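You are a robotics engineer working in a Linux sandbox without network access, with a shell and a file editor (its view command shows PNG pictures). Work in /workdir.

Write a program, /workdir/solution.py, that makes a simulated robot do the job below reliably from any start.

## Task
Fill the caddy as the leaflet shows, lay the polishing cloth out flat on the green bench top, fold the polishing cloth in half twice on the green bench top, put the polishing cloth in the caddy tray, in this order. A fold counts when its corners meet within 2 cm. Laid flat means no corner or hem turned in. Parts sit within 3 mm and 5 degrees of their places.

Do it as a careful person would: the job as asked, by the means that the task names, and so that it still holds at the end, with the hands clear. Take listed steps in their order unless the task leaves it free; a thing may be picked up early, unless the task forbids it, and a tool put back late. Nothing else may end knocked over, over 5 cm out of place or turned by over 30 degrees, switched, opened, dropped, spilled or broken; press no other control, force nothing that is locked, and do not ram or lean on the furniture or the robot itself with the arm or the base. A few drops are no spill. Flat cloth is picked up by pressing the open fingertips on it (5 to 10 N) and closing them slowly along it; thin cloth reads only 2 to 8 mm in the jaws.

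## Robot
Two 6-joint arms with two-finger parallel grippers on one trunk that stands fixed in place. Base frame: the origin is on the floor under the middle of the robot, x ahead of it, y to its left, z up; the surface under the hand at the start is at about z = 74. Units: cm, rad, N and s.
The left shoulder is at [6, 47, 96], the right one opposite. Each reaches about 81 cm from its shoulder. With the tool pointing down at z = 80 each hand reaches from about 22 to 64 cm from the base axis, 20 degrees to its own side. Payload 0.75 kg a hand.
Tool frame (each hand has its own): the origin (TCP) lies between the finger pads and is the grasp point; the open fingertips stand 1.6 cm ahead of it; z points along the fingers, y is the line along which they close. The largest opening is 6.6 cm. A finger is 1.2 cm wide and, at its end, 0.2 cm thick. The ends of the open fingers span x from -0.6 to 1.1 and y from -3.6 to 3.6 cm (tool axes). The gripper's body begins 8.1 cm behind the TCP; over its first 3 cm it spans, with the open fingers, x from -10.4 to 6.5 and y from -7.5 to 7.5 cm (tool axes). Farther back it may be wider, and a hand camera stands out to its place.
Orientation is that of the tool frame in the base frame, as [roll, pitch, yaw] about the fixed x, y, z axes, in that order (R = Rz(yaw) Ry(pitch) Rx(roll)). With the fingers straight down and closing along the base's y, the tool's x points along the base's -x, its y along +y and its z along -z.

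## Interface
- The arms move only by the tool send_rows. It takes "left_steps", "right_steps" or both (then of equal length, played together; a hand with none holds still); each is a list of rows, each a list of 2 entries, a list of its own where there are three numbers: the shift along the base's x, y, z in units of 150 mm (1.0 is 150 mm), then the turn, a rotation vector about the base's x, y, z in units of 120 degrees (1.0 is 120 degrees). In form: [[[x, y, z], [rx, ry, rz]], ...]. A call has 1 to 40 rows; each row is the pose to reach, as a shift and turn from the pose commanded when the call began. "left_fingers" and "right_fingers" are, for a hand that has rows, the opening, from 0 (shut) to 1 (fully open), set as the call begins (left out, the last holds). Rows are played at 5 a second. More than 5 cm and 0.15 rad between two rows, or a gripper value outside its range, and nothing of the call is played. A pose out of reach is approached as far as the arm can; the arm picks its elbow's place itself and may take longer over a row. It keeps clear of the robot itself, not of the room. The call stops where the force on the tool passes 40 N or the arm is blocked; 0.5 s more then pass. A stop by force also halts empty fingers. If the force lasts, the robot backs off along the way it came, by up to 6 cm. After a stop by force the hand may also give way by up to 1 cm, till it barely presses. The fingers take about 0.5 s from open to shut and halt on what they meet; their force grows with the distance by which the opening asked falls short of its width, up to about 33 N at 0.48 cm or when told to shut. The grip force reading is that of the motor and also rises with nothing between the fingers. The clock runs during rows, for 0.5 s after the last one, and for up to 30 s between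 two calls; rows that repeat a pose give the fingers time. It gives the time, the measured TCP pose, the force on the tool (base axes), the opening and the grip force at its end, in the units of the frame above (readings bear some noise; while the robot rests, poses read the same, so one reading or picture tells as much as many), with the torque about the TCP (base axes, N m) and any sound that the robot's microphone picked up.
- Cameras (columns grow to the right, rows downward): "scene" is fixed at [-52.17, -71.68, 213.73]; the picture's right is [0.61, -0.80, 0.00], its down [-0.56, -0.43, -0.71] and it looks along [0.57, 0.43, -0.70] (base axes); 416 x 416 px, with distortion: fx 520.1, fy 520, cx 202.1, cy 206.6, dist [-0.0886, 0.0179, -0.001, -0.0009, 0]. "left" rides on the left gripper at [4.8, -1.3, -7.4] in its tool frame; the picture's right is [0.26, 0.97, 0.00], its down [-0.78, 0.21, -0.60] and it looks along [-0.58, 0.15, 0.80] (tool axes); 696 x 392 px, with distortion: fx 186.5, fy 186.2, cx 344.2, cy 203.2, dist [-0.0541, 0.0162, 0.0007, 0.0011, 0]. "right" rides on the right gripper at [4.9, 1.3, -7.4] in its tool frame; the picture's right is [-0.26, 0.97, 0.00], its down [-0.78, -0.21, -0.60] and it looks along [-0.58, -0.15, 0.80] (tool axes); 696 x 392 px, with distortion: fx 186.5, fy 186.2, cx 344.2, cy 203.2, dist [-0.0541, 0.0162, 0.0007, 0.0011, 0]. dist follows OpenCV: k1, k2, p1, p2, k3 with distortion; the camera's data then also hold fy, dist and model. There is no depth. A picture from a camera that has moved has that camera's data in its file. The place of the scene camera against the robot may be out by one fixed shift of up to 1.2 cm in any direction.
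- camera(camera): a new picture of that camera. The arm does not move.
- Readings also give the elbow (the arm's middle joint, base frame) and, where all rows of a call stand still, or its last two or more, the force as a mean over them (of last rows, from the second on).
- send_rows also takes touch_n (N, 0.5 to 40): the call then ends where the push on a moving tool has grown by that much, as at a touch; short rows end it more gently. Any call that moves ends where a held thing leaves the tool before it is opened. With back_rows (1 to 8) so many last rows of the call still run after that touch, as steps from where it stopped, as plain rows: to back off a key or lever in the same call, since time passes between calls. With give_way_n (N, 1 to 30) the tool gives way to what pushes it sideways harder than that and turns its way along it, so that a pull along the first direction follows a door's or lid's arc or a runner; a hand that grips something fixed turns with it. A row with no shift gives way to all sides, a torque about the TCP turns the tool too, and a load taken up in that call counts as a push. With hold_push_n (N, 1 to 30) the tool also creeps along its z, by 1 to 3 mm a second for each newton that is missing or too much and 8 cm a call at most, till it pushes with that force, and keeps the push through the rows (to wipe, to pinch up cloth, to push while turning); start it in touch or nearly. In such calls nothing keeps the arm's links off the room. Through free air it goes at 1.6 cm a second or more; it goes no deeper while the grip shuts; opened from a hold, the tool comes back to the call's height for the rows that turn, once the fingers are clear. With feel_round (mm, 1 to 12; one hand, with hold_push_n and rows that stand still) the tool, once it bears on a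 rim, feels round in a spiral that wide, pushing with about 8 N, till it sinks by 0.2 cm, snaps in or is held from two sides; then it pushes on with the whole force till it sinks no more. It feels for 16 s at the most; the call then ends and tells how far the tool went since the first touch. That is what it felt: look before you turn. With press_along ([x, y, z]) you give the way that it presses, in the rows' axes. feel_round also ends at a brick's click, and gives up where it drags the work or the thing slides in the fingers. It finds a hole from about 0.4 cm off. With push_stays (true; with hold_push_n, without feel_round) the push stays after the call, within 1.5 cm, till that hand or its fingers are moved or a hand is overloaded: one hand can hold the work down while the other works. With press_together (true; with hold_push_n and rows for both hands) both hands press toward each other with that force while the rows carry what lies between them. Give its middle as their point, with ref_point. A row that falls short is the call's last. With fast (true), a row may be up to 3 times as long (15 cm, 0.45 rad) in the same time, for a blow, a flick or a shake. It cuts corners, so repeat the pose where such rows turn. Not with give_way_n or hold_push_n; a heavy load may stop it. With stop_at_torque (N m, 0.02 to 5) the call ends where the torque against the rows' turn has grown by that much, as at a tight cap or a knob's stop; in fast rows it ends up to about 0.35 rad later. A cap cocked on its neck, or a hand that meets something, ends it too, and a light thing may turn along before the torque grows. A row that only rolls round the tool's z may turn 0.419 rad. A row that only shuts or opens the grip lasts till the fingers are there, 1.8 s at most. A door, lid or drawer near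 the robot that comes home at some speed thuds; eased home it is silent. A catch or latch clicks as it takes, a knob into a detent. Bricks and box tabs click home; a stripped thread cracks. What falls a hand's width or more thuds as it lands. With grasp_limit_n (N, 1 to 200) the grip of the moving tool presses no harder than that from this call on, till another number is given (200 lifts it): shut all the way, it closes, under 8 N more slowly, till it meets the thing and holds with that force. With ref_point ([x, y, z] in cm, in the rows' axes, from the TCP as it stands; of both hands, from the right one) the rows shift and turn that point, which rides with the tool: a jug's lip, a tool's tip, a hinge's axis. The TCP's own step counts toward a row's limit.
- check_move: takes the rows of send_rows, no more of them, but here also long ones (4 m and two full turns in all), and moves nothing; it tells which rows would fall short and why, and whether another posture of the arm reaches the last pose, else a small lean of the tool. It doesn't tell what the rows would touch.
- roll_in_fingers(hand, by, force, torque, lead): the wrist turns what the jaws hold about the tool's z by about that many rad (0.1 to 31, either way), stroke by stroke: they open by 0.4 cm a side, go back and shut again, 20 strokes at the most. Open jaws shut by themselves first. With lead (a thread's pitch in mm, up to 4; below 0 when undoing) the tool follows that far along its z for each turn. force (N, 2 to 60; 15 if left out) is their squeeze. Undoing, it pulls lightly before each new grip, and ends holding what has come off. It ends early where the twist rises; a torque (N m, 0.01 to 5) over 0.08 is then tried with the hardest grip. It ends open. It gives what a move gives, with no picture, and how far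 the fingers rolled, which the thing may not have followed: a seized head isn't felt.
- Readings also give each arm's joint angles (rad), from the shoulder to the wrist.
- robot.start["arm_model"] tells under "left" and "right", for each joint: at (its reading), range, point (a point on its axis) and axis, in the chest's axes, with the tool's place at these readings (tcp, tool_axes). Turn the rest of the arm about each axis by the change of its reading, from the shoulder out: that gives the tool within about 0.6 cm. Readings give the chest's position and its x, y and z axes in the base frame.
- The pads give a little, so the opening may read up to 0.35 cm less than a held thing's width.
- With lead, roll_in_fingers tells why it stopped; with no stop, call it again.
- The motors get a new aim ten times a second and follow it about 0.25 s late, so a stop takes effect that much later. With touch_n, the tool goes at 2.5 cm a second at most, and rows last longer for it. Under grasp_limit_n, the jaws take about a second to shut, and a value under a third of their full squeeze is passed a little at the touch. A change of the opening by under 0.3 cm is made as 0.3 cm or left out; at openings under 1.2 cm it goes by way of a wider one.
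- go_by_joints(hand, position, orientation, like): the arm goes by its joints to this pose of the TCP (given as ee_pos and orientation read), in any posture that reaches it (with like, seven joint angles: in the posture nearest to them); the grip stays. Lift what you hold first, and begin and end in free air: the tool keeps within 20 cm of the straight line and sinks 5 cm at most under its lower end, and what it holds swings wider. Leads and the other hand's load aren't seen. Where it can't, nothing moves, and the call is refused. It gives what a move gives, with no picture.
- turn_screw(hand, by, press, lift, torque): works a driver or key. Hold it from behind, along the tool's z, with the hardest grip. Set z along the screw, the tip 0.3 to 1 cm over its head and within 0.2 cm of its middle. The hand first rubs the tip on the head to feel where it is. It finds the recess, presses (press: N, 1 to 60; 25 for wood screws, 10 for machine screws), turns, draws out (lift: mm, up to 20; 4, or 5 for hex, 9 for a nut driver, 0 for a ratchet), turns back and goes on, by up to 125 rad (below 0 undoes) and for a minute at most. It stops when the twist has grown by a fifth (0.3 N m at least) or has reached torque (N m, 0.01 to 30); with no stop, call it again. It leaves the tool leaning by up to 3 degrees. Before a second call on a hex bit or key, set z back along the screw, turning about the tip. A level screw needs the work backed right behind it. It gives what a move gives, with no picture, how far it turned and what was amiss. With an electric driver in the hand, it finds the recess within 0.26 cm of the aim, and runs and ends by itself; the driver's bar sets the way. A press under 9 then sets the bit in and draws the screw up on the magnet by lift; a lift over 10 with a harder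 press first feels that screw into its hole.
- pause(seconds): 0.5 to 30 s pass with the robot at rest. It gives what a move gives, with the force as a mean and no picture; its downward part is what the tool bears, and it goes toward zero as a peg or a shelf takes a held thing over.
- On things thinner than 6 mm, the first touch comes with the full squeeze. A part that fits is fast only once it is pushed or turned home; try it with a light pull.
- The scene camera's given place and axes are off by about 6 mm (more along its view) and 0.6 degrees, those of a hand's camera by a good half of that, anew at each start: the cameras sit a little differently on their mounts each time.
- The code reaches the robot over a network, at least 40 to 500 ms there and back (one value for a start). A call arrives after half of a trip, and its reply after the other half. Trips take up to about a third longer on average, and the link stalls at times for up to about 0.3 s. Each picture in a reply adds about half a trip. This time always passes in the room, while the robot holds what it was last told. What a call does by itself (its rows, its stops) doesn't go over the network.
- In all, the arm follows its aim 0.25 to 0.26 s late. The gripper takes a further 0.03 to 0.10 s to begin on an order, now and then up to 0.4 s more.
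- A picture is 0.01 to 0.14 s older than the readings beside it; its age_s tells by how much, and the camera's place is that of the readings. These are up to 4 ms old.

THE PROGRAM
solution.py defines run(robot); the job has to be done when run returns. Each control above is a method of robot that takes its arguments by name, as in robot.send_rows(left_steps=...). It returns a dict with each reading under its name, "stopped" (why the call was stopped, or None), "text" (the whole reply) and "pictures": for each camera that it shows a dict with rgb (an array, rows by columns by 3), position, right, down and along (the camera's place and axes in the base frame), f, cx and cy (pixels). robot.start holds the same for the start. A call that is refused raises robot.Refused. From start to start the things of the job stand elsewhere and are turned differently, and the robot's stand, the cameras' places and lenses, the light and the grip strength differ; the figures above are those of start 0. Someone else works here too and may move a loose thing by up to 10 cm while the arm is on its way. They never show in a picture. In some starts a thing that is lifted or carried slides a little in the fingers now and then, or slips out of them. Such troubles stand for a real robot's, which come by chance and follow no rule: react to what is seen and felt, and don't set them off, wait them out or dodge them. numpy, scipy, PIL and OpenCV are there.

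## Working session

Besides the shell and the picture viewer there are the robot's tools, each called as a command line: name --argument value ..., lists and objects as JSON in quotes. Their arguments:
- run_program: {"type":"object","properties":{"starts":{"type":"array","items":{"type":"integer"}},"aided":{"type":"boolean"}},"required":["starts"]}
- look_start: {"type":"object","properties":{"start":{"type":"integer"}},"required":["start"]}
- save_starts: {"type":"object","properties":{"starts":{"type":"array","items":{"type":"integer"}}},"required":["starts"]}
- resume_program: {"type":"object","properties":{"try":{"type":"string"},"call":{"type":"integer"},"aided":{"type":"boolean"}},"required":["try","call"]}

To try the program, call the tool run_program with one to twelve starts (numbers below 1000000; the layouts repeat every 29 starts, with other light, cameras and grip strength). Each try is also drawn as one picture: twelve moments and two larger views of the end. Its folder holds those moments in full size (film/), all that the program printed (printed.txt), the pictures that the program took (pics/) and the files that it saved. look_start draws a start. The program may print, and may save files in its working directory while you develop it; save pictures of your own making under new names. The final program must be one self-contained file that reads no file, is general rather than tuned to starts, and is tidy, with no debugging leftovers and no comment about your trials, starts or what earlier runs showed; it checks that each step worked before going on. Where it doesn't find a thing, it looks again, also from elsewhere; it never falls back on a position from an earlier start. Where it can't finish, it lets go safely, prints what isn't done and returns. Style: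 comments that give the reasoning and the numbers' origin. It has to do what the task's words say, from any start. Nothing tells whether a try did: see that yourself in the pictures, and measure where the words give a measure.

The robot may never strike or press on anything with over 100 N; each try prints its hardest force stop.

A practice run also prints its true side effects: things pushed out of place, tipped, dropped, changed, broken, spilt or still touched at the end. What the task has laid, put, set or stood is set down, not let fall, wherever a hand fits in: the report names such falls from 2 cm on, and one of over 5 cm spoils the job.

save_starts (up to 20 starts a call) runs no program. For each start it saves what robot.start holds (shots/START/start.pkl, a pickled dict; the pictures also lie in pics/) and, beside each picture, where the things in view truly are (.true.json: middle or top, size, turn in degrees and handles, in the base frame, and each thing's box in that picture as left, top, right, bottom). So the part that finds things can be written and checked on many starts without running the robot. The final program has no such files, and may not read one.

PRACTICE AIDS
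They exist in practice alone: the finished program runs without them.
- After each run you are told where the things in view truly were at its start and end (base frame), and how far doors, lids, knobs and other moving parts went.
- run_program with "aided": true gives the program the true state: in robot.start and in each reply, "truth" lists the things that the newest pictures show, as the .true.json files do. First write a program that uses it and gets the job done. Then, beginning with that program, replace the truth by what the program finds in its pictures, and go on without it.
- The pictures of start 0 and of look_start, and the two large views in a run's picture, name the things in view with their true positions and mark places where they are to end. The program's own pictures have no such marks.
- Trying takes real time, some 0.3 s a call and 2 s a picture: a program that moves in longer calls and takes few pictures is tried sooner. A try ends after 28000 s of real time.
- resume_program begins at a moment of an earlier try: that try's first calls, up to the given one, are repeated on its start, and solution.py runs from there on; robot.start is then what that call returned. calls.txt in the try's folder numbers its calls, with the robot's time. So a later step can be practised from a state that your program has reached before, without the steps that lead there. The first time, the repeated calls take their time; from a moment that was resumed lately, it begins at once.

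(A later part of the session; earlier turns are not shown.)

```bash
cd /workdir; cat src/k_spread.py src/l_fold.py
```

```text
# ---------------------------------------------------------------- spreading the cloth

NEAR_X = 28.5                         # where the spread cloth's near edge is to lie
AHEAD = np.array([1.0, 0.0, 0.0])
HANG = np.array([37.0, 0.0, 130.0])   # from here the cloth hangs within both hands' reach


def toward(degrees):
    return flat(np.radians(degrees))


class Spreading(Handling):
    """Lays the cloth out flat.

    Whatever hangs lowest is a corner, and under that hangs the opposite one. Stretched between
    the two, the cloth is laid down as a doubled triangle, whose top layer ends in a third corner.
    From two neighbouring corners it hangs open. Corners that trail as it is laid come to lie
    flat, so it is laid away from the robot first, and then back by those.
    """

    def __init__(self, work):
        super().__init__(work)
        # The cloth's left edge: clear of the caddy, and where both hands reach it.
        self.edge = min(self.scene.caddy[1] - 15, 3.0)
        self.near = np.array([48, self.scene.caddy[1] - 53, BENCH_Z])
        self.endings = [(self.spot(NEAR_X, 0, 0.1), toward(-45)), (self.spot(NEAR_X, SIDE, 0.1), toward(45))]

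    def spot(self, x, across, height):
        """A point so far to the right of the cloth's left edge and so high over the bench."""
        return np.array([x, self.edge - across, BENCH_Z + height])

    def look(self, tag=""):
        self.work.park(self.left)
        outline = self.survey(self.near)
        self.near = outline.middle
        corners, gap = outline.quadrangle()  # say(
        dump(self, outline, tag); say("LOOK", tag, self.rig.robot.n, self.rig.robot.t, len(outline.views), round(outline.area / SIDE ** 2, 3), norm(corners - np.roll(corners, 1, 0)), round(float(gap), 2), true_cloth(self))
        return outline

    def hang_up(self, outline):
        """The right hand pinches the cloth near a tip of its outline, and lifts it."""
        cells = (outline.middle + grid(*[np.arange(-24, 24.1, 0.75)] * 2, 0.0)).reshape(-1, 3)
        tips = np.array([tip for _, tip, _, _ in outline.corners()] or [outline.middle])
        costs = 3 * np.maximum(2.8 - outline.depth(cells), 0) + norm(cells[:, None] - tips).min(1)
        costs += np.maximum(norm((cells - self.right.shoulder)[:, :2]) - 56, 0) - 0.5 * norm(cells - outline.middle)
        costs += 3 * np.maximum(6 - self.scene.caddy_distance(cells), 0) + 3 * np.maximum(self.scene.front + 4 - cells[:, 0], 0)
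        spot = cells[costs.argmin()]
        inward = unit(outline.middle - spot + 0.01 * AHEAD)
        lines = [(spot, flat(heading(inward) + turn), abs(turn)) for turn in (0, 0.5, -0.5, 1, -1)]
        pinch, = self.best_of(self.choices(self.right, spot, inward, lines, 5.0))
        self.work.go(self.right, self.scene.raised(self.right, pinch.pose, 12), opening=pinch.opening)
        say("  heap", true_tip(self, spot))
        if not self.pinch_up(pinch):
            raise Trouble("the cloth couldn't be pinched up")
        self.carry({self.right: [(at_height(0.8 * spot + 0.2 * HANG, 108), pinch.yaw),
                                 (HANG, self.right.bearing(HANG) + np.pi / 2)]}, 18)

    def go_round(self, arm, turn):
        """Move the level, open hand on an arc round the hanging cloth, to point at it from there."""
        now = wrap(heading(arm.pose[1][:, 2]) - arm.bearing(HANG))
        turns = np.linspace(now, turn, 2 + int(abs(turn - now) / 0.2))[1:]
        self.rig.move(arm, *[aimed(at_height(HANG, 94), 18, arm.bearing(HANG) + t, 90) for t in turns], speed=25, hold=2)

    def look_round(self, arm, holder):
        """The cloth hanging from the other hand, seen from straight on and from both sides."""
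        self.work.go(arm, aimed(at_height(HANG, 94), 18, arm.bearing(HANG), 90), opening=MAX_OPENING)
        views = [self.rig.look(arm)]
        for side in (-1, 1):
            self.go_round(arm, side * arm.side * np.pi / 4)
            views.append(self.rig.look(arm))
        hanging = Hanging(views, tips_of(holder.pose))
        say("HANG", arm.name, self.rig.robot.n, self.rig.robot.t, hanging.length, hanging.tip, true_cloth(self))
        if hanging.tip[2] < 102.5 or holder.pose[0][2] < HANG[2] - 5:
            return hanging
        # Seen from far below, a tip can't be told from what hangs in front of it.
        self.carry({holder: [(HANG - 12 * UP, yaw_of(holder.pose[1]))]})
        return self.look_round(arm, holder)

    def take_tip(self, arm, hanging, height):
        """Shut the level jaws so high above the hanging cloth's tip, and tell whether they hold it."""
        tail, point = hanging.section(height + 1.4, 5), hanging.section(height, 3).mean(0)
        yaw = min(arm.bearing(HANG) + np.radians([45, -45]), key=lambda a: np.ptp(tail @ flat(a + np.pi / 2)))
        self.go_round(arm, yaw - arm.bearing(HANG))
        # Low down the wrist has to clear the robot's platform, higher up its straight posture.
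        before, pose = (aimed(point, short, yaw, 75 + 1.2 * (point[2] - 88)) for short in (9, 0))
        self.rig.move(arm, before)
        self.rig.move(arm, pose, speed=10, hold=2)
        self.rig.shut(arm)
        say("  grip", arm.name, self.rig.robot.n, np.degrees(yaw).round(), arm.pose[0], arm.pose[0] - pose[0], arm.width, true_near(self, arm))
        if self.holds(arm):
            self.rig.move(arm, (pose[0], rot_z(arm.bearing(pose[0]) - yaw) @ pose[1]))
            return True
        self.rig.move(arm, before, opening=MAX_OPENING)
        self.go_round(arm, 0)
        return False

    def pass_on(self, arm, other, length):
        """The hand that holds the tip lifts it, as the other one lets go."""
        # The old hold goes round and down to its own side first, so that the cloth doesn't fall far.
        spots = np.linspace(tips_of(arm.pose), at_height(HANG, 110), 4)[1:]
        aparts = min(0.88 * length, 27) * unit([[0, other.side, up] for up in (0.7, 0.1, -0.4)])
        self.carry({arm: [(spot, arm.bearing(spot)) for spot in spots],
                    other: [(spot, other.bearing(spot)) for spot in spots + aparts]}, 18, lean=0.6)
        self.rig.jaws(other, MAX_OPENING)
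        self.rig.swing(other, (other.pose[0] - 12 * flat(other.bearing(HANG)) + 3 * UP, other.pose[1]))
        # From jaws that lie one above the other, the cloth hangs straightest.
        self.carry({arm: [(HANG, arm.bearing(HANG) - arm.side * np.pi / 2)]}, 12, hold=3)

    def take_diagonal(self):
        """Pass the cloth from hand to hand till they hold opposite corners; return how far apart."""
        free, holder, misses = self.left, self.right, 0
        for enough in (35, 35, 34, 33, 32, 32):
            hanging = self.look_round(free, holder)
            if not self.take_tip(free, hanging, 2.5 if misses else 1.6):
                # Turned another way, it shows another outline.
                misses += 1
                yaw = holder.bearing(HANG) - holder.side * (0.5 if misses % 2 else 2.3)
                self.carry({holder: [(tips_of(holder.pose), yaw)]}, hold=5)
            elif hanging.length > enough:     # from a corner it hangs 44 cm, less the grip and its curling
                return min(hanging.length + (-0.4 if misses else 0.5), 38.5)
            else:
                self.pass_on(free, holder, hanging.length)
                free, holder, misses = holder, free, 0
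        raise Trouble("two opposite corners were not found")

    def bring_both(self, ends, yaws, rises=(0.25, 0.55, 0.85, 1), shares=(0, 0.15, 0.55, 1), lean=0.0):
        """Bring both hands to their ends, upward first, with the cloth between them kept as taut."""
        starts, ends = np.array([tips_of(arm.pose) for arm in self.rig.arms]), np.array(ends)
        lines = np.array([starts[1] - starts[0], ends[1] - ends[0]])
        ways = {}
        for arm, start, end, yaw, side in zip(self.rig.arms, starts, ends, yaws, (-1, 1)):
            first = wrap(yaw_of(arm.pose[1]) - arm.bearing(start)) + arm.bearing(start)
            last = wrap(yaw - arm.bearing(end)) + arm.bearing(end)
            ways[arm] = []
            for share, rise in zip(shares, rises):
                middle = starts.mean(0) + (ends - starts).mean(0) * [share, share, rise]
                half = unit([1 - share, share] @ unit(lines)) * ([1 - share, share] @ norm(lines)) / 2
                ways[arm].append((middle + side * half, first + (last - first) * share))
        self.carry(ways, 16, hold=4, lean=lean)
        say("  hang", self.rig.robot.t, np.degrees(yaws).round(), norm(lines[1]), true_cloth(self))

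    def lay(self, ways, yaws, lean=0.0, above=3.0):
        """Lift the cloth till it hangs clear above the start of both hands' ways, and lead it along them."""
        self.bring_both([way[0] + above * UP for way in ways], yaws, lean=lean)
        self.rig.look()  # say(
        self.carry({arm: [(spot, yaw) for spot in way] for arm, way, yaw in zip(self.rig.arms, ways, yaws)}, 11, lean=lean)
        say("  laid", true_cloth(self))

    def lay_triangle(self, span):
        """Stretch the diagonal and lay the two halves on each other; the left hand keeps hold."""
        yaws, steps = (-np.pi / 2, np.pi / 2), (0.25, 0.5, 0.75, 1)
        self.bring_both([self.spot(44, 1.5 + across, 35) for across in (0, span)], yaws, steps, steps)
        ways = [glide(self.spot(30, 1.5 + across, 0), AHEAD, 24, 3) for across in (0, span)]
        self.carry({arm: [(spot, yaw) for spot in (way[0] + 4 * UP, *way)]
                    for arm, way, yaw in zip(self.rig.arms, ways, yaws)}, 12, lean=0.35)
        self.release({self.right: 3 * toward(-90)})
        return self.spot(50, 1.5 + span / 2, 0)

    def take_apex(self, near):
        """The right hand pinches the triangle's top layer, which may end 7 cm short of the lower one."""
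        pinch = None
        for depth in (0, 9, 6.5):
            if pinch:
                self.undo(pinch)
            outline = Outline([self.view_of(self.right, near - 3 * AHEAD, 30)], self.scene)
            outline.views = [self.rig.last_view]; dump(self, outline, "apex"); say("APEX", depth, self.rig.robot.n, self.rig.robot.t, true_cloth(self))
            points = outline.points[np.abs(outline.points[:, 1] - near[1]) < 13]
            if outline.area < 150 or not len(points):
                raise Trouble("the cloth's free corners were not seen")
            tip = points[points[:, 0].argmax()]
            if depth:
                spot = tip - AHEAD * np.clip(tip[0] - 36.5, 6.5, depth)
                spots = [(spot, flat(turn), abs(abs(turn) - 0.8)) for turn in np.arange(-1.2, 1.3, 0.4)]
                choices = self.choices(self.right, tip, -AHEAD, spots)
            else:
                choices = self.at_corner(self.right, outline, tip, -AHEAD)
            pinch = self.take(self.best_of(choices, beside=self.left.pose)[0], outline, 9.0)
            if self.right.width < 0.29:       # a pleat of one layer reads up to 0.27 cm
                break
        return pinch

    def lay_away(self, lengths, acrosses, yaws):
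        """Draw the cloth out away from the robot, from so far below each hand and right of its edge.

        Its lower end is let down in front of the bench, whose edge then combs the corners out.
        The hands stay above the bottles till the near hem is well on the bench, and sink short of them.
        """
        front = self.scene.front
        ways = [[self.spot(x, 1 + across, max(length - less, 10))
                 for x, less in ((front - 3.3, 1), (front - 3.3, 9), (33, 14), (44, 17), (56.5, 17.5))]
                + [self.spot(52.5, 1 + across, 5.5)] for length, across in zip(lengths, acrosses)]
        self.lay(ways, yaws, 0.25)
        self.release({arm: 0 * AHEAD for arm in self.rig.arms}, 3.0)
        self.near = self.spot(43, SIDE / 2, 0)

    def near_corners(self, outline):
        """The outline's near left and near right tip, each as doubt, tip and inward direction."""
        corners, found = outline.corners(), []
        for way in (toward(135), toward(-135)):
            point = outline.points[(outline.points @ way).argmax()]
            close = [corner[:3] for corner in corners if norm(corner[1] - point) < 3]
            found.append(close[0] if close else (9.0, point, -way))
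        say("  near", [(doubt, true_tip(self, tip), round(np.degrees(heading(inward)))) for doubt, tip, inward in found], norm(found[0][1] - found[1][1]))
        return found

    def take_both(self, outline, pinches):
        """Make two pinches, one after the other, since each draws the cloth along a little."""
        return [self.take(pinch, outline) for pinch in pinches]

    def turn_round(self, outline, corners):
        """Lay the cloth away from the robot by its near tips, so that the far ones come near."""
        pinches = self.best_of(*(self.at_corner(arm, outline, tip, inward, 1.8)
                                 for arm, (_, tip, inward) in zip(self.rig.arms, corners)))
        # Where the holds lie on the cloth, going by its near hem and the better of its corners.
        point, hem = outline.longest_edge(-AHEAD)
        lengths = [SIDE - (pinch.hold - point) @ np.cross(UP, hem) for pinch in pinches]
        left = corners[0][1] if corners[0][0] < corners[1][0] else corners[1][1] - SIDE * hem
        acrosses = np.array([(pinch.spot - left) @ hem for pinch in pinches])
        say("  turn", np.degrees(heading(hem)), lengths, acrosses)
        pinches = self.take_both(outline, pinches)
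        self.lay_away(np.clip(lengths, 17, 29), acrosses - acrosses[0] + np.clip(acrosses[0], 2, 7), [pinch.yaw for pinch in pinches])

    def lay_flat(self, outline, corners):
        """Let the cloth hang from its near hem and draw it out toward the robot."""
        choices, hem = [], unit(corners[1][1] - corners[0][1])
        square = np.cross(UP, hem)
        for arm, (_, tip, _), ending in zip(self.rig.arms, corners, self.endings):
            # Square to the hem and 2.5 cm from the corner, a pleat can be drawn out again.
            edge = outline.points[norm(outline.points - tip - hem * arm.side * 2.5).argmin()]
            choices.append(self.choices(arm, tip, unit(hem * arm.side + square),
                                        [(edge + square * (PINCH / 2 + 1), square, 0)], ending=ending))
        pinches = self.take_both(outline, self.best_of(*choices))
        laid = [pinch.moved(*ending) for pinch, ending in zip(pinches, self.endings)]
        self.lay([glide(p.hold, AHEAD, NEAR_X + SIDE - p.hold[0], 4.5) for p in laid], [p.yaw for p in laid])
        self.undo(*laid)
        self.near = self.spot(NEAR_X + 14, SIDE / 2, 0)

    def open_out(self, outline):
        """Get from any heap to the cloth lying open."""
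        self.hang_up(outline)
        pinch = self.take_apex(self.lay_triangle(self.take_diagonal()))
        span = max(norm(tips_of(self.left.pose) - tips_of(self.right.pose)), 22)
        self.lay_away([SIDE - 2, SIDE - 0.7 * norm(pinch.hold - pinch.tip)], [2, 1.5 + span], (-np.pi / 2, pinch.yaw))

    @staticmethod
    def lies_flat(outline):
        corners, gap = outline.quadrangle()
        return gap < 1.1 and np.abs(norm(corners - np.roll(corners, 1, 0)) - SIDE).max() < 1.3

    def spread(self, outline):
        """Work on the cloth till it lies flat, and return its outline."""
        troubles = 0
        for _ in range(14):
            if self.lies_flat(outline):
                return outline
            if self.rig.robot.t > LIMIT[0]: raise Abort("late")  # say(
            corners = self.near_corners(outline)
            apart = norm(corners[0][1] - corners[1][1])
            try:
                if outline.area < 0.55 * SIDE ** 2 or not 18 < apart < SIDE + 2 or troubles > 1:
                    last = "open_out"  # say(
                    if self.rig.robot.t > LIMIT[0] - 130: raise Abort("late")  # say(
                    self.open_out(outline)
                elif not troubles and apart > SIDE - 1.5 and all(
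                        doubt < 1.6 and tip[0] > self.scene.front + 1 for doubt, tip, _ in corners):
                    last = "lay_flat"  # say(
                    self.lay_flat(outline, corners)
                else:
                    last = "turn_round"  # say(
                    self.turn_round(outline, corners)
                troubles = 0
            except Trouble as trouble:
                say("TROUBLE", last, trouble); last = "let_go"
                troubles += 1
                self.let_go()
            outline = self.look(last)
        raise Trouble("the cloth wouldn't lie flat")

    def let_go(self):
        """After a mishap: lower what is still held onto the bench, open the jaws and rise."""
        holders = [arm for arm in self.rig.arms if self.holds(arm)]
        # One hand is enough to lower the cloth, and two might pull against each other.
        for arm in sorted(self.rig.arms, key=lambda arm: arm in holders[-1:]):
            if arm in holders[-1:] and tips_of(arm.pose)[2] > BENCH_Z + 4:
                # It is lifted clear of the caddy and the bench's edge, and let down on free bench.
                self.near = self.spot(42, 16 - 3 * arm.side, 3)
                spots = [at_height(0.7 * tips_of(arm.pose) + 0.3 * HANG, 118), at_height(self.near, 118), self.near]
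                try:
                    self.carry({arm: [(spot, arm.bearing(spot)) for spot in spots]}, 16)
                except Trouble:
                    pass
            self.rig.jaws(arm, 4.0)
            if arm.pose[0][2] < ABOVE_ALL:
                self.rig.swing(arm, self.scene.raised(arm, arm.pose, ABOVE_ALL - arm.pose[0][2]), speed=12)
            self.work.park(arm)
LIMIT = [1e9]  # say(


# ---------------------------------------------------------------- folding the cloth

# How far each hand leans outward as it scoops. The left one has thin hems to get under, so the
# right one, at the first fold, leans as far as it takes to keep their bodies apart.
DIPS = (0.17, 0.36)
LEAN = 0.45                           # keeps the hands apart as they carry the folded cloth


class Folding(Spreading):
    """Folds the spread cloth twice and lays it in the tray; no corner is touched or creased.

    Both hands lift the cloth by the ends of the line that it is to be folded along. Its halves
    then hang side by side, and are drawn out on each other.
    """

    def sighted(self, pinch, outline, ends):
        """The pinch, moved to where the hand's own camera shows its side of the cloth to be."""
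        if not np.isfinite(self.rate(pinch)):
            raise Trouble(f"the {pinch.arm.name} hand can't reach the cloth's side")
        view = self.hover(pinch, 8)
        shifts, fits = zip(*(outline.shift_in(view, end, 13.0) for end in ends))
        aside = outline.shift_in(view, pinch.tip, 6.0)[0] @ pinch.inward
        say("  sighted", pinch.arm.name, self.rig.robot.n, shifts[0][:2], shifts[1][:2], aside, fits, pinch.spot, np.degrees(pinch.tilt))
        if fits[1] < 0.5 or norm(shifts[1]) > 2:
            raise Trouble("the cloth is not where it was")
        # Only a hand that closes along the side has both its ends in view.
        line = unit(ends[1] - ends[0])
        along = 0 if pinch.dip else np.mean(shifts, axis=0) @ line
        return pinch.moved(pinch.tip + line * along + pinch.inward * aside)

    def take_sides(self, outline, pinches):
        """Make a pinch on the left and on the right side at once, so that neither drags the cloth."""
        corners = outline.quadrangle()[0]
        pinches = [self.sighted(pinches[i], outline, corners[[i, 3 - i]]) for i in (1, 0)][::-1]
        empty = pinches
        for bias in BIASES:
            if self.pinch_up(*empty, bias=bias):
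                return pinches
            empty = [pinch for pinch in pinches if not self.holds(pinch.arm)]
            for pinch in empty:
                self.rig.jaws(pinch.arm, pinch.opening)
        raise Trouble("the cloth's sides couldn't be pinched up")

    def scoop_sides(self, outline, share):
        """Scoop up all layers of both sides, this share of the way from the near end to the far one."""
        corners, pinches = outline.quadrangle()[0], []
        places = corners[[0, 1]] + share * (corners[[3, 2]] - corners[[0, 1]])
        line = unit(corners[2:].sum(0) - corners[:2].sum(0))
        for arm, place, dip in zip(self.rig.arms, places, DIPS):
            inward = np.cross(line, UP) * arm.side
            abreast = outline.points[np.abs((outline.points - place) @ line) < 1.0]
            edge = place + inward * ((abreast - place) @ inward).min()
            # The outer fingertip starts 0.6 cm beside the edge.
            pinches.append(Pinch(arm, edge, inward, edge + inward * (np.cos(dip) * SCOOP / 2 - 0.6), heading(line), SCOOP, dip))
        say("  scoop", share, [p.spot for p in pinches], hands_gap(pinches[0].pose, pinches[1].pose))
        pinches = self.take_sides(outline, pinches)
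        return norm(pinches[1].spot - pinches[0].spot)

    def fold_once(self, outline):
        """Fold along the side hems' middles, to a strip along x with the fold on the right."""
        corners = outline.quadrangle()[0]
        middles = [far + unit(near - far) * SIDE / 2 for near, far in (corners[[0, 3]], corners[[1, 2]])]
        line = unit(middles[1] - middles[0])
        left, right = self.take_sides(outline, [
            Pinch(arm, middle, line * arm.side, middle + line * arm.side * 1.4, heading(line), SCOOP)
            for arm, middle in zip(self.rig.arms, middles)])
        length, way = (SIDE - SCOOP) / 2, toward(90)
        ends = [np.array([NEAR_X + along, min(self.edge - 1, 0.5) - length - 0.5, BENCH_Z])
                for along in (0, norm(right.spot - left.spot))]
        self.lay([glide(end, way, length, 3) + [end + 0.9 * UP] for end in ends], (0, 0))
        self.release({arm: -3 * way for arm in self.rig.arms})
        self.near = (ends[0] + ends[1]) / 2 + 6 * way

    def fold_again(self, outline):
        """Fold the strip across its middle, to a square with that fold toward the robot."""
        # The upper half has to go round the fingertips' width, so it is made a little longer.
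        span, length = self.scoop_sides(outline, 0.5 + SHIFT[0] / SIDE), SIDE / 2 - 0.8
        middle = at_height([32.5, min(outline.middle[1], self.edge - 9)], BENCH_Z)
        ends = [middle + toward(90) * arm.side * span / 2 for arm in self.rig.arms]
        self.lay([glide(end, AHEAD, length, 3) + [end + 1.0 * UP] for end in ends], (0, 0), LEAN)
        self.release({arm: 2.2 * toward(115 * arm.side) for arm in self.rig.arms}, 2.0)
        self.near = middle + 7 * AHEAD

    def put_in_tray(self, outline):
        """Take the square by the ends of its last fold and draw it out in the tray."""
        span, length = self.scoop_sides(outline, 0.11), SIDE / 2 - 2
        self.carry({arm: [(at_height(tips_of(arm.pose) + AHEAD * ahead, BENCH_Z + up), 0) for ahead, up in ((2, 8), (9, 20))]
                    for arm in self.rig.arms}, 10, lean=LEAN)
        caddy = self.scene.caddy
        # With the caddy far to the left, the right hand only just reaches the tray's right side.
        aside = -np.clip(0.15 * (caddy[1] - 19), 0, 1.3)
        ends = [in_caddy(caddy, (TRAY_X - length / 2, aside + arm.side * span / 2, CADDY_FLOOR)) for arm in self.rig.arms]
        ways = np.array([glide(end, flat(caddy[2]), length, 1.5) + [end + 1.2 * UP] for end in ends])
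        for spots in ways.transpose(1, 0, 2):
            for arm, spot in zip(self.rig.arms, spots):
                for _ in range(40):   # nearer as far as the reach asks, higher as far as the wall does
                    q = self.holding(arm, spot + 0.5 * AHEAD, caddy[2], LEAN)
                    if q is None and spot[2] > BENCH_Z + 5:
                        spots[:, 0] -= 0.3
                    elif q is None or self.scene.clearance([arm.forward(q)], hand_balls(1.6))[0] < 0.4:
                        spot[2] += 0.2
                    else:
                        break
        say("  tray", ways[:, -1])
        self.lay(ways, (caddy[2], caddy[2]), LEAN, 6.0)
        self.release({arm: 0.7 * toward(150 * arm.side) for arm in self.rig.arms}, 1.6)
SHIFT = [0.4]  # say(
```

```bash
cd /workdir; cat src/a_geom.py; cat src/dbg.py; cat tmp/x.py tmp/e18.py tmp/r.py
```

```text
from itertools import product

import cv2
import numpy as np
from scipy.ndimage import gaussian_filter, gaussian_filter1d
from scipy.optimize import least_squares
from scipy.spatial.transform import Rotation

# Lengths are in cm and angles in rad unless a name or a comment says degrees.

BENCH_Z = 74.0                        # the bench top, from the robot's description
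UP = np.array([0.0, 0.0, 1.0])


class Trouble(Exception):
    """A step that could not be done, with the reason."""


# ---------------------------------------------------------------- geometry

def rot_x(a):
    c, s = np.cos(a), np.sin(a)
    return np.array([[1, 0, 0], [0, c, -s], [0, s, c]])


def rot_y(a):
    c, s = np.cos(a), np.sin(a)
    return np.array([[c, 0, s], [0, 1, 0], [-s, 0, c]])


def rot_z(a):
    c, s = np.cos(a), np.sin(a)
    return np.array([[c, -s, 0], [s, c, 0], [0, 0, 1]])


def rot_of(vector):
    return cv2.Rodrigues(np.asarray(vector, float))[0]


def vector_of(rot):
    return Rotation.from_matrix(rot).as_rotvec()


def wrap(a, period=2 * np.pi):
    return (a + period / 2) % period - period / 2


def norm(v):
    return np.linalg.norm(v, axis=-1)


def unit(v):
    v = np.asarray(v, float)
    return v / (norm(v)[..., None] + 1e-12)


def heading(v):
    return np.arctan2(v[1], v[0])


def flat(angle):
    """The level unit vector with this heading."""
    return np.array([np.cos(angle), np.sin(angle), 0.0])


def at_height(p, z):
    return np.array([p[0], p[1], z], float)


def turn_onto(a, b):
    """The least rotation that takes the unit vector a to b."""
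    return rot_of(unit(np.cross(a, b)) * np.arctan2(norm(np.cross(a, b)), a @ b))


def frame_of(axis):
    """A rotation that takes the upward direction to the axis and keeps y level."""
    return rot_z(heading(axis)) @ rot_y(np.arccos(np.clip(axis[2], -1, 1)))


def tool(yaw, tilt=0.0, roll=0.0):
    """Fingers down, raised by tilt toward the heading yaw, then rolled about themselves.

    Without roll the jaws close level and across that heading, and the camera is behind them.
    """
    return rot_z(yaw) @ rot_y(-tilt) @ np.diag([-1.0, 1.0, -1.0]) @ rot_z(roll)


def aimed(target, distance, yaw, tilt, roll=0.0):
    """The tool pose that points at the target, which the camera then sees clear of the fingers."""
    rot = tool(yaw, np.radians(tilt), np.radians(roll))
    return np.asarray(target, float) - rot[:, 2] * distance, rot


def lifted(pose, height):
    return pose[0] + UP * height, pose[1]


def blend(a, b, t):
    """The pose (position, rotation) a share t of the way from a to b."""
    return a[0] + (b[0] - a[0]) * t, rot_of(vector_of(b[1] @ a[1].T) * t) @ a[1]


def given_pose(picture):
    """A camera's position and axes (right, down, along) as its picture gives them."""
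    axes = np.array([picture["right"], picture["down"], picture["along"]], float).T
    return np.array(picture["position"], float), Rotation.from_matrix(axes).as_matrix()


def eased(count):
    """Shares of a way for count rows: slow at both ends, so the soft joints don't overshoot."""
    speed = np.minimum(1.0, np.minimum(np.arange(1, count + 1) / 2, np.arange(count, 0, -1) / 3))
    return np.cumsum(speed) / speed.sum()


# ---------------------------------------------------------------- arms

# Link lengths as robot.start["arm_model"] gives them.
UPPER_ARM = np.array([5.955, 0.0, 30.0])
FOREARM, WRIST_TO_TCP = 30.0, 20.0
LINK_TO_TOOL = np.array([[0.0, 0.0, 1.0], [0.0, 1.0, 0.0], [-1.0, 0.0, 0.0]])
TIP = 1.6                             # the fingertips stand this far ahead of the TCP
MAX_OPENING = 6.6
# Half the width of each joint's friction band: how far the command must lead before it moves.
FRICTION = np.radians([0.11, 0.9, 0.43, 0.15, 0.15, 0.12])


class Arm:
    """One arm: its kinematics, its state and the corrections found for its readings."""

    def __init__(self, name, start):
        self.name = name
        self.side = 1.0 if name == "left" else -1.0
        model = start["arm_model"][name]
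        self.shoulder = np.array(start["chest position"]) + model["point"][1]
        self.limits = np.delete(np.array(model["range"]), 2, axis=0)    # the third is a dummy
        self.offsets = np.zeros(6)    # true joint angles less the read ones
        self.mount = np.zeros(6)      # shift and turn of the camera on its mount (tool axes)
        self.friction = FRICTION.copy()
        self.lead = np.zeros(6)       # the side of its friction band on which each joint rests
        self.read(start)
        self.command = self.forward(self.q)
        self.goal = self.pose
        (p, rot), (eye, axes) = self.pose, given_pose(start["pictures"][name])
        self.eye = (rot.T @ (eye - p), rot.T @ axes)      # the camera's given place on the tool

    def links(self, q):
        """Elbow, wrist, TCP and the tool's rotation at the joint angles q."""
        turn = -self.side
        rot = rot_z(turn * q[0]) @ rot_y(q[1])
        elbow = self.shoulder + rot @ UPPER_ARM
        rot = rot @ rot_y(q[2] - np.pi / 2)
        wrist = elbow + rot[:, 0] * FOREARM
        rot = rot @ rot_x(turn * q[3]) @ rot_y(q[4]) @ rot_x(turn * q[5])
        return elbow, wrist, wrist + rot[:, 0] * WRIST_TO_TCP, rot @ LINK_TO_TOOL

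    def forward(self, q):
        return self.links(q)[2:]

    def camera(self, q):
        """The true pose of the hand's camera at the joint readings q."""
        p, rot = self.forward(q + self.offsets)
        return p + rot @ (self.eye[0] + self.mount[:3]), rot @ rot_of(self.mount[3:]) @ self.eye[1]

    def inverse(self, pose, like=None):
        """Joint angles for a pose, elbow up and the wrist nearest to like; None out of reach."""
        turn = -self.side
        w = pose[0] - pose[1][:, 2] * WRIST_TO_TCP - self.shoulder
        out, upper = np.hypot(w[0], w[1]), norm(UPPER_ARM)
        cosine = (upper ** 2 + w @ w - FOREARM ** 2) / (2 * upper * norm(w))
        if abs(cosine) > 1:
            return None
        rise = np.arctan2(w[2], out) + np.arccos(cosine)
        fore = np.arctan2(w[2] - upper * np.sin(rise), out - upper * np.cos(rise))
        q1 = np.pi / 2 - np.arctan2(UPPER_ARM[0], UPPER_ARM[2]) - rise
        m = (rot_z(heading(w)) @ rot_y(-fore)).T @ pose[1] @ LINK_TO_TOOL.T
        q = np.array([turn * heading(w), q1, np.pi / 2 - fore - q1,
                      turn * np.arctan2(m[1, 0], -m[2, 0]), np.arccos(np.clip(m[0, 0], -1, 1)),
                      turn * np.arctan2(m[0, 1], m[0, 2])])
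        flipped = np.r_[q[:3], wrap(q[3] + np.pi), -q[4], wrap(q[5] + np.pi)]
        if like is None:              # the forearm rolled as little as possible
            return q if abs(q[3]) <= np.pi / 2 else flipped
        return min((q, flipped), key=lambda c: np.abs(c - like).sum())

    def within_limits(self, q):
        """Whether joint angles keep 1 cm from the stretched arm, and a margin to the limits."""
        return q[2] > 0.55 and np.all(q > self.limits[:, 0] + 0.1) and np.all(q < self.limits[:, 1] - 0.1)

    def reaches(self, pose, like=None):
        q = self.inverse(pose, like)
        return q is not None and self.within_limits(q)

    def read(self, reply):
        value = lambda key: reply[self.name + "_" + key]
        self.q = np.delete(np.array(value("joint angles")), 2)
        # The pose is read more finely than the angles are, so the angles are refined from it.
        fine = self.inverse((np.array(value("ee_pos")),
                             Rotation.from_euler("xyz", value("orientation")).as_matrix()), self.q)
        if fine is not None and np.abs(fine - self.q).max() < 0.006:
            self.q = fine
        self.width = value("gripper_width")
        self.grip = value("grip_force")
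        self.force = np.array(value("force"))

    @property
    def angles(self):
        return self.q + self.offsets

    @property
    def pose(self):
        """Where the tool truly is, as far as the calibration knows."""
        return self.forward(self.angles)

    def bearing(self, point):
        return heading(point - self.shoulder)

    def line(self, *poses, speed=15.0):
        """Joint angles, one set a row, for straight moves through the poses at speed cm/s."""
        poses = [self.goal, *poses]
        spans = [max(norm(b[0] - a[0]) / (speed / 5), norm(vector_of(b[1] @ a[1].T)) / 0.11, 1e-6)
                 for a, b in zip(poses, poses[1:])]
        ends = np.r_[0, np.cumsum(spans)]
        path = []
        for t in eased(int(np.ceil(ends[-1] + 1.5)) if ends[-1] > 0.3 else 1) * ends[-1]:
            i = min(np.searchsorted(ends, t, "right"), len(spans)) - 1
            path.append(blend(poses[i], poses[i + 1], (t - ends[i]) / spans[i]))
        return self.follow(path)

    def follow(self, poses):
        path, q = [], self.angles
        for pose in poses:
            q = self.inverse(pose, q)
            if q is None:
                raise Trouble(f"the {self.name} hand can't reach {np.round(pose[0])}")
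            path.append(q)
        return path

    def swing(self, *poses, speed=18.0):
        """Like line, but straight in the joints: safe through the wrist's singular posture."""
        qs = [self.angles] + [self.inverse(pose) for pose in poses]
        if any(q is None for q in qs):
            raise Trouble(f"the {self.name} hand can't reach {np.round(poses[-1][0])}")
        dense = np.vstack([np.linspace(a, b, 20)[:-1] for a, b in zip(qs, qs[1:])] + [qs[-1]])
        way = [self.forward(q) for q in dense]
        ends = np.r_[0, np.cumsum([max(norm(b[0] - a[0]) / (speed / 5), np.abs(dq).max() / 0.2,
                                       norm(vector_of(b[1] @ a[1].T)) / 0.11, 1e-6)
                                   for a, b, dq in zip(way, way[1:], np.diff(dense, axis=0))])]
        shares = eased(int(np.ceil(ends[-1] + 1.5))) * ends[-1]
        return list(np.array([np.interp(shares, ends, column) for column in dense.T]).T)

    def commands(self, path):
        """The poses to command for a path: each joint is led by its friction band."""
        out, before = [], self.angles
        for q in path:
            moving = np.abs(q - before) > 4e-4
            self.lead = np.where(moving, np.sign(q - before), self.lead)
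            before = np.where(moving, q, before)
            out.append(self.forward(q - self.offsets + self.friction * self.lead))
        return out

    def resync(self):
        """Take the command to be what it must be if the arm rests freely where it is read."""
        self.command = self.forward(self.q + self.friction * self.lead)


class Rig:
    """The robot's calls, in true poses."""

    def __init__(self, robot):
        self.robot = robot
        self.left, self.right = Arm("left", robot.start), Arm("right", robot.start)
        self.arms = (self.left, self.right)

    def update(self, reply):
        for arm in self.arms:
            arm.read(reply)

    def play(self, paths, opening=None, hold=0, free=True, **options):
        """Play {arm: path} together and return why the robot stopped, or None.

        opening is {arm: cm}; hold repeats the last row; free=False says that the hand may
        lean on something, so that where it rests tells nothing about its command.
        """
        count = max(len(path) for path in paths.values())
        plans = {}
        for arm, path in paths.items():
            path = np.array([arm.angles, *path])
            shares = np.linspace(0, len(path) - 1, count + 1)[1:]
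            rows = np.array([np.interp(shares, np.arange(len(path)), c) for c in path.T]).T
            plans[arm] = [arm.command] + arm.commands(rows)
            arm.goal = arm.forward(rows[-1])
        # A row may be 5 cm and 0.15 rad long at most; longer ones are cut for both hands alike.
        cuts = [max(int(max(norm(p[i + 1][0] - p[i][0]) / 4.9,
                            norm(vector_of(p[i + 1][1] @ p[i][1].T)) / 0.147)) + 1
                    for p in plans.values()) for i in range(count)]
        for arm, p in plans.items():
            plans[arm] = [blend(p[i], p[i + 1], (k + 1) / n)
                          for i, n in enumerate(cuts) for k in range(n)] + p[-1:] * hold
        for arm, cm in (opening or {}).items():
            options[arm.name + "_fingers"] = float(np.clip(cm / MAX_OPENING, 0, 1))
        stopped = None
        for first in range(0, sum(cuts) + hold, 40):
            for arm, plan in plans.items():
                chunk, (p0, rot0) = plan[first:first + 40], arm.command
                options[arm.name + "_steps"] = [
                    [((p - p0) / 15).tolist(), (vector_of(rot @ rot0.T) / np.radians(120)).tolist()]
                    for p, rot in chunk]
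                arm.command = chunk[-1]
            reply = self.robot.send_rows(**options)
            self.update(reply)
            stopped = reply["stopped"] or ("out of reach" if "out of reach" in reply["text"] else None)
            if stopped:
                break
        for arm in plans:
            if free or stopped:
                arm.resync()
            if stopped:
                arm.goal = arm.pose
        return stopped

    def look(self, arm=None):
        """A new picture from an arm's camera, or from the scene camera."""
        name = arm.name if arm else "scene"
        return View(self.robot.camera(camera=name)["pictures"][name], arm)

    def move(self, arm, *poses, speed=15.0, opening=None, **options):
        return self.play({arm: arm.line(*poses, speed=speed)},
                         None if opening is None else {arm: opening}, **options)

    def swing(self, arm, *poses, speed=18.0, opening=None, **options):
        return self.play({arm: arm.swing(*poses, speed=speed)},
                         None if opening is None else {arm: opening}, **options)

    def jaws(self, arm, opening, rows=3, **options):
        """Open or shut the jaws with the command left as it is."""
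        reply = self.robot.send_rows(**{
            arm.name + "_steps": [[[0, 0, 0], [0, 0, 0]]] * rows,
            arm.name + "_fingers": float(np.clip(opening / MAX_OPENING, 0, 1))}, **options)
        self.update(reply)

    def settle(self, arm, pose, tolerance=0.1, tries=4):
        """Correct the last millimetres, in free air, till the tool is at the pose."""
        for _ in range(tries):
            now = arm.pose
            if norm(now[0] - pose[0]) + 8 * norm(vector_of(now[1] @ pose[1].T)) < tolerance:
                break
            before, aim, lead = arm.angles, arm.follow([pose])[0], arm.lead
            aim = np.where(np.abs(aim - before) > 0.001, aim, before)
            if self.play({arm: [aim]}, hold=1):
                break
            # A joint that turned round and went too far has less friction than was thought.
            over = (arm.angles - aim) * arm.lead * (arm.lead == -lead)
            arm.friction = np.clip(arm.friction - 0.3 * over, 0.2 * FRICTION, 1.4 * FRICTION)
            arm.resync()
        arm.goal = pose

    def shut(self, arm):
        """Shut the jaws and wait till they have come to rest."""
        self.jaws(arm, 0)
        for _ in range(8):
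            before = arm.width
            self.jaws(arm, 0, rows=2)
            if before - arm.width < 0.03 and arm.grip > 6:
                break
import pickle, time
RANGE=[[-3.05433,3.05433],[-1.81514,1.22173],[0,0],[0.03491,3.10669],[-3.05433,3.05433],[-1.8326,2.19911],[-3.05433,3.05433]]
MODEL={'left':{'point':[0,[6,47,0]],'range':RANGE},'right':{'point':[0,[6,-47,0]],'range':RANGE}}
class Spy:
    """development only: logs every call"""
    def __init__(s,robot): s._r=robot; s.start=dict(robot.start); s.start.setdefault('arm_model',MODEL); s.start.setdefault('chest position',[0,0,96]); s.Refused=robot.Refused; s.log=[]; s.last=robot.start; s.t=0; s.n=0
    def __getattr__(s,name):
        f=getattr(s._r,name)
        def call(**k):
            r=f(**k); s.last=r; s.t=r.get('time_s',s.t)
            d={a:b for a,b in r.items() if a!='pictures'}; d.update(call=name,args=k,n=len(s.log)+1)
            if name=='camera': d['pic']={a:b for a,b in r['pictures'][k['camera']].items() if a!='rgb'}
            s.log.append(d); s.n=len(s.log); return r
        return call
    def truth(s,name):
        for d in s.log[::-1]+[s.start]:
            for t in d.get('truth') or []:
                if name in t['name']: return t
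    def save(s): pickle.dump(s.log,open('log.pkl','wb'))
LOG=open('log.txt','w')
def _f(x): return np.round(x,2).tolist() if isinstance(x,(np.ndarray,float,np.floating)) else [_f(y) for y in x] if isinstance(x,(list,tuple)) else x
def say(*a):
    print(*[_f(x) for x in a],file=LOG,flush=True)
def run(robot):
    spy=Spy(robot)
    try: main(spy)
    except Exception:
        import traceback; say(traceback.format_exc()); print('EXC',traceback.format_exc()[-200:])
    finally: spy.save()
KEY=dict(oil='oil',wax='wax',lube='lubricant',gloss='gloss',string='cleaner')
def true_of(f,b):
    """estimated middle less the true one, both in the caddy's frame"""
    r=f.rig.robot; t=r.truth(KEY[b.name]); c=r.truth('care caddy')
    if not t or not c: return ''
    o,R=caddy_pose(f.scene.caddy); true=(np.array(t['centre'])-[*c['centre'][:2],74])@rot_z(np.radians(c['yaw']+90))
    return f"err {np.round((b.at(b.height/2)-o)@R-true,2).tolist()} tilt {t['tilt']}/{np.degrees(np.arccos(b.axis[2])):.1f}"

class Abort(Exception): pass
NTROUBLE=[0,3]
def abort_check():
    NTROUBLE[0]+=1
    if NTROUBLE[0]>=NTROUBLE[1]: raise Abort('too many troubles')
def true_corners(f):
    r=f.rig.robot; t=r.truth('polishing'); c=r.truth('care caddy')
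    if not t or not c: return None,None
    if 'frame' not in r.__dict__: r.frame=(f.scene.caddy.copy(),np.array([*c['centre'][:2],74]),rot_z(np.radians(c['yaw']+90)))
    return in_caddy(r.frame[0],(np.array(t['own_corners'])-r.frame[1])@r.frame[2]),t
def true_cloth(f):
    C,t=true_corners(f)
    return '' if C is None else f"T{(C-[0,0,74]).round(1).tolist()} open {t['lies_open']} top {t['top_z']}".replace(', ',',')
def true_tip(f,p):
    C,t=true_corners(f)
    if C is None: return ''
    i=norm((C-p)[:,:2]).argmin(); return f"c{i} {(p-C[i])[:2].round(1).tolist()}"
def dump(f,O,tag):
    """top view of a survey"""
    half,sc=25,6; m=np.array([45,f.edge-17]); n=2*half*sc; a=half-np.arange(n)/sc
    cells=grid(m[0]+a,m[1]+a,74.1); im=np.zeros((n,n,3),np.float32)
    for v in O.views[::-1]:
        u=v.project(cells); k=sample(v.free,u)>.99; im[k]=sample(v.rgb,u)[k]
    px=lambda p:(int((m[1]+half-p[1])*sc),int((m[0]+half-p[0])*sc))
    for p,h in zip(O.points[::3],O.hidden[::3]): cv2.circle(im,px(p),0,(255,0,0) if h else (0,0,255))
    for d,t,i,_ in O.corners()[:5]: cv2.putText(im,f'{d:.1f}',px(t-1.5*i),0,.4,(0,0,0))
    C=true_corners(f)[0]
    for k,c in enumerate([] if C is None else C): cv2.circle(im,px(c),3+k,(255,0,255) if c[2]<74.4 else (255,255,255))
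    cv2.putText(im,f'{START} {f.rig.robot.n} {tag}',(2,12),0,.45,(255,255,255))
    cv2.imwrite(f'top_{f.rig.robot.n:04d}.png',np.clip(im,0,255).astype(np.uint8)[...,::-1])
import os
START=int(os.getcwd().split('start')[-1].split('_')[0]) if 'start' in os.getcwd() else 0
def true_near(f,arm):
    C,t=true_corners(f)
    if C is None: return ''
    p,R=arm.pose; i=norm(C-p).argmin(); return f"c{i} in tool {((C[i]-p)@R).round(1).tolist()}"
import os
START=int(os.getcwd().split('start')[-1].split('_')[0]) if 'start' in os.getcwd() else 0
D=np.radians
def quick(robot):
    """calibration only"""
    w=Workplace(robot); place=w.find_caddy(); w.scene=Scene(w.rig.arms,place); c=Calibration(w.rig.arms,place)
    w.calibrate(w.left,c); w.park(w.left); w.calibrate(w.right,c); w.scene.front=24.8
    pickle.dump(([(a.offsets,a.mount) for a in w.rig.arms],w.scene.caddy,None,None,24.8),open('cal.pkl','wb'))
    return w
def corners(w,tag=''):
    r=w.rig.robot; t=r.truth('polishing'); c=r.truth('care caddy')['centre']
    C=in_caddy(w.scene.caddy,np.array(t['own_corners'])-[c[0],c[1],74]); say('  T',tag,r.n,round(r.t),C.round(1).tolist(),t['lies_open'],t['top_z']); return C,t
Z=[[[0,0,0],[0,0,0]]]
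def seat(w):
    for b in w.scene.bottles: b.base,b.axis,b.seated=w.scene.hole(b),UP,True
def main(robot):
    w=quick(robot); seat(w); F=Folding(w); LIMIT[0]=520
    try: O=F.spread(F.look('heap'))
    except Abort: return
    say('FLAT',robot.n,robot.t); F.fold_once(O); O=F.look('fold1')
    if not .42*SIDE**2<O.area<.6*SIDE**2: return
    F.fold_again(O); O=F.look('fold2')
    if O.area>.36*SIDE**2: return
    F.put_in_tray(O); w.park(w.right)
    F.view_of(F.left,[40,w.scene.caddy[1],74],26); say('END',robot.n,robot.t,true_cloth(F))
RUN=int(os.path.basename(os.getcwd())[:3]) if os.path.basename(os.getcwd())[:3].isdigit() else int(os.environ.get('RUN',19))
def resumed(robot,cal,cy):
    robot.start['pictures']={c:robot.camera(camera=c)['pictures'][c] for c in('left','right')}
    w=Workplace(robot)
    for a,(o,m) in zip(w.rig.arms,cal[0]): a.offsets,a.mount=np.array(o),np.array(m); a.goal=a.pose
    w.scene=Scene(w.rig.arms,np.array(cal[1])); w.scene.front=24.8
    robot.frame=(w.scene.caddy.copy(),np.array([44.3,cy,74]),np.eye(3))
    return w,Folding(w)
def grab(F,p,steps=1,scoop=0.0,dip=0.0):
    """pinch with options; returns the spot where the jaws ended"""
    a=p.arm; pose=on_tips(p.spot,rot_of(np.cross(p.across,UP)*dip)@p.pose[1]); pose=lifted(pose,dip*p.opening/2-(.1 if dip else 0))
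    F.lines({a:[lifted(pose,1.2)]},9,hold=1); F.rig.settle(a,lifted(pose,1.2),.25,2); F.lines({a:[lifted(pose,-.15)]},4,hold=1,free=False)
    F.press([p],1,5); say('  pressed',tips_of(a.pose)-p.spot,a.force[2])
    for k in range(steps):
        F.press([p],1-(k+1)/steps,3,slide=-scoop*p.opening/2/steps); say('   step',a.width,a.grip,tips_of(a.pose)-p.spot,F.rig.robot.t)
    say('  shut',true_cloth(F)); F.lines({a:[lifted(a.pose,2.5)]},6,hold=1); say('  up',a.width,a.grip,true_cloth(F))
```

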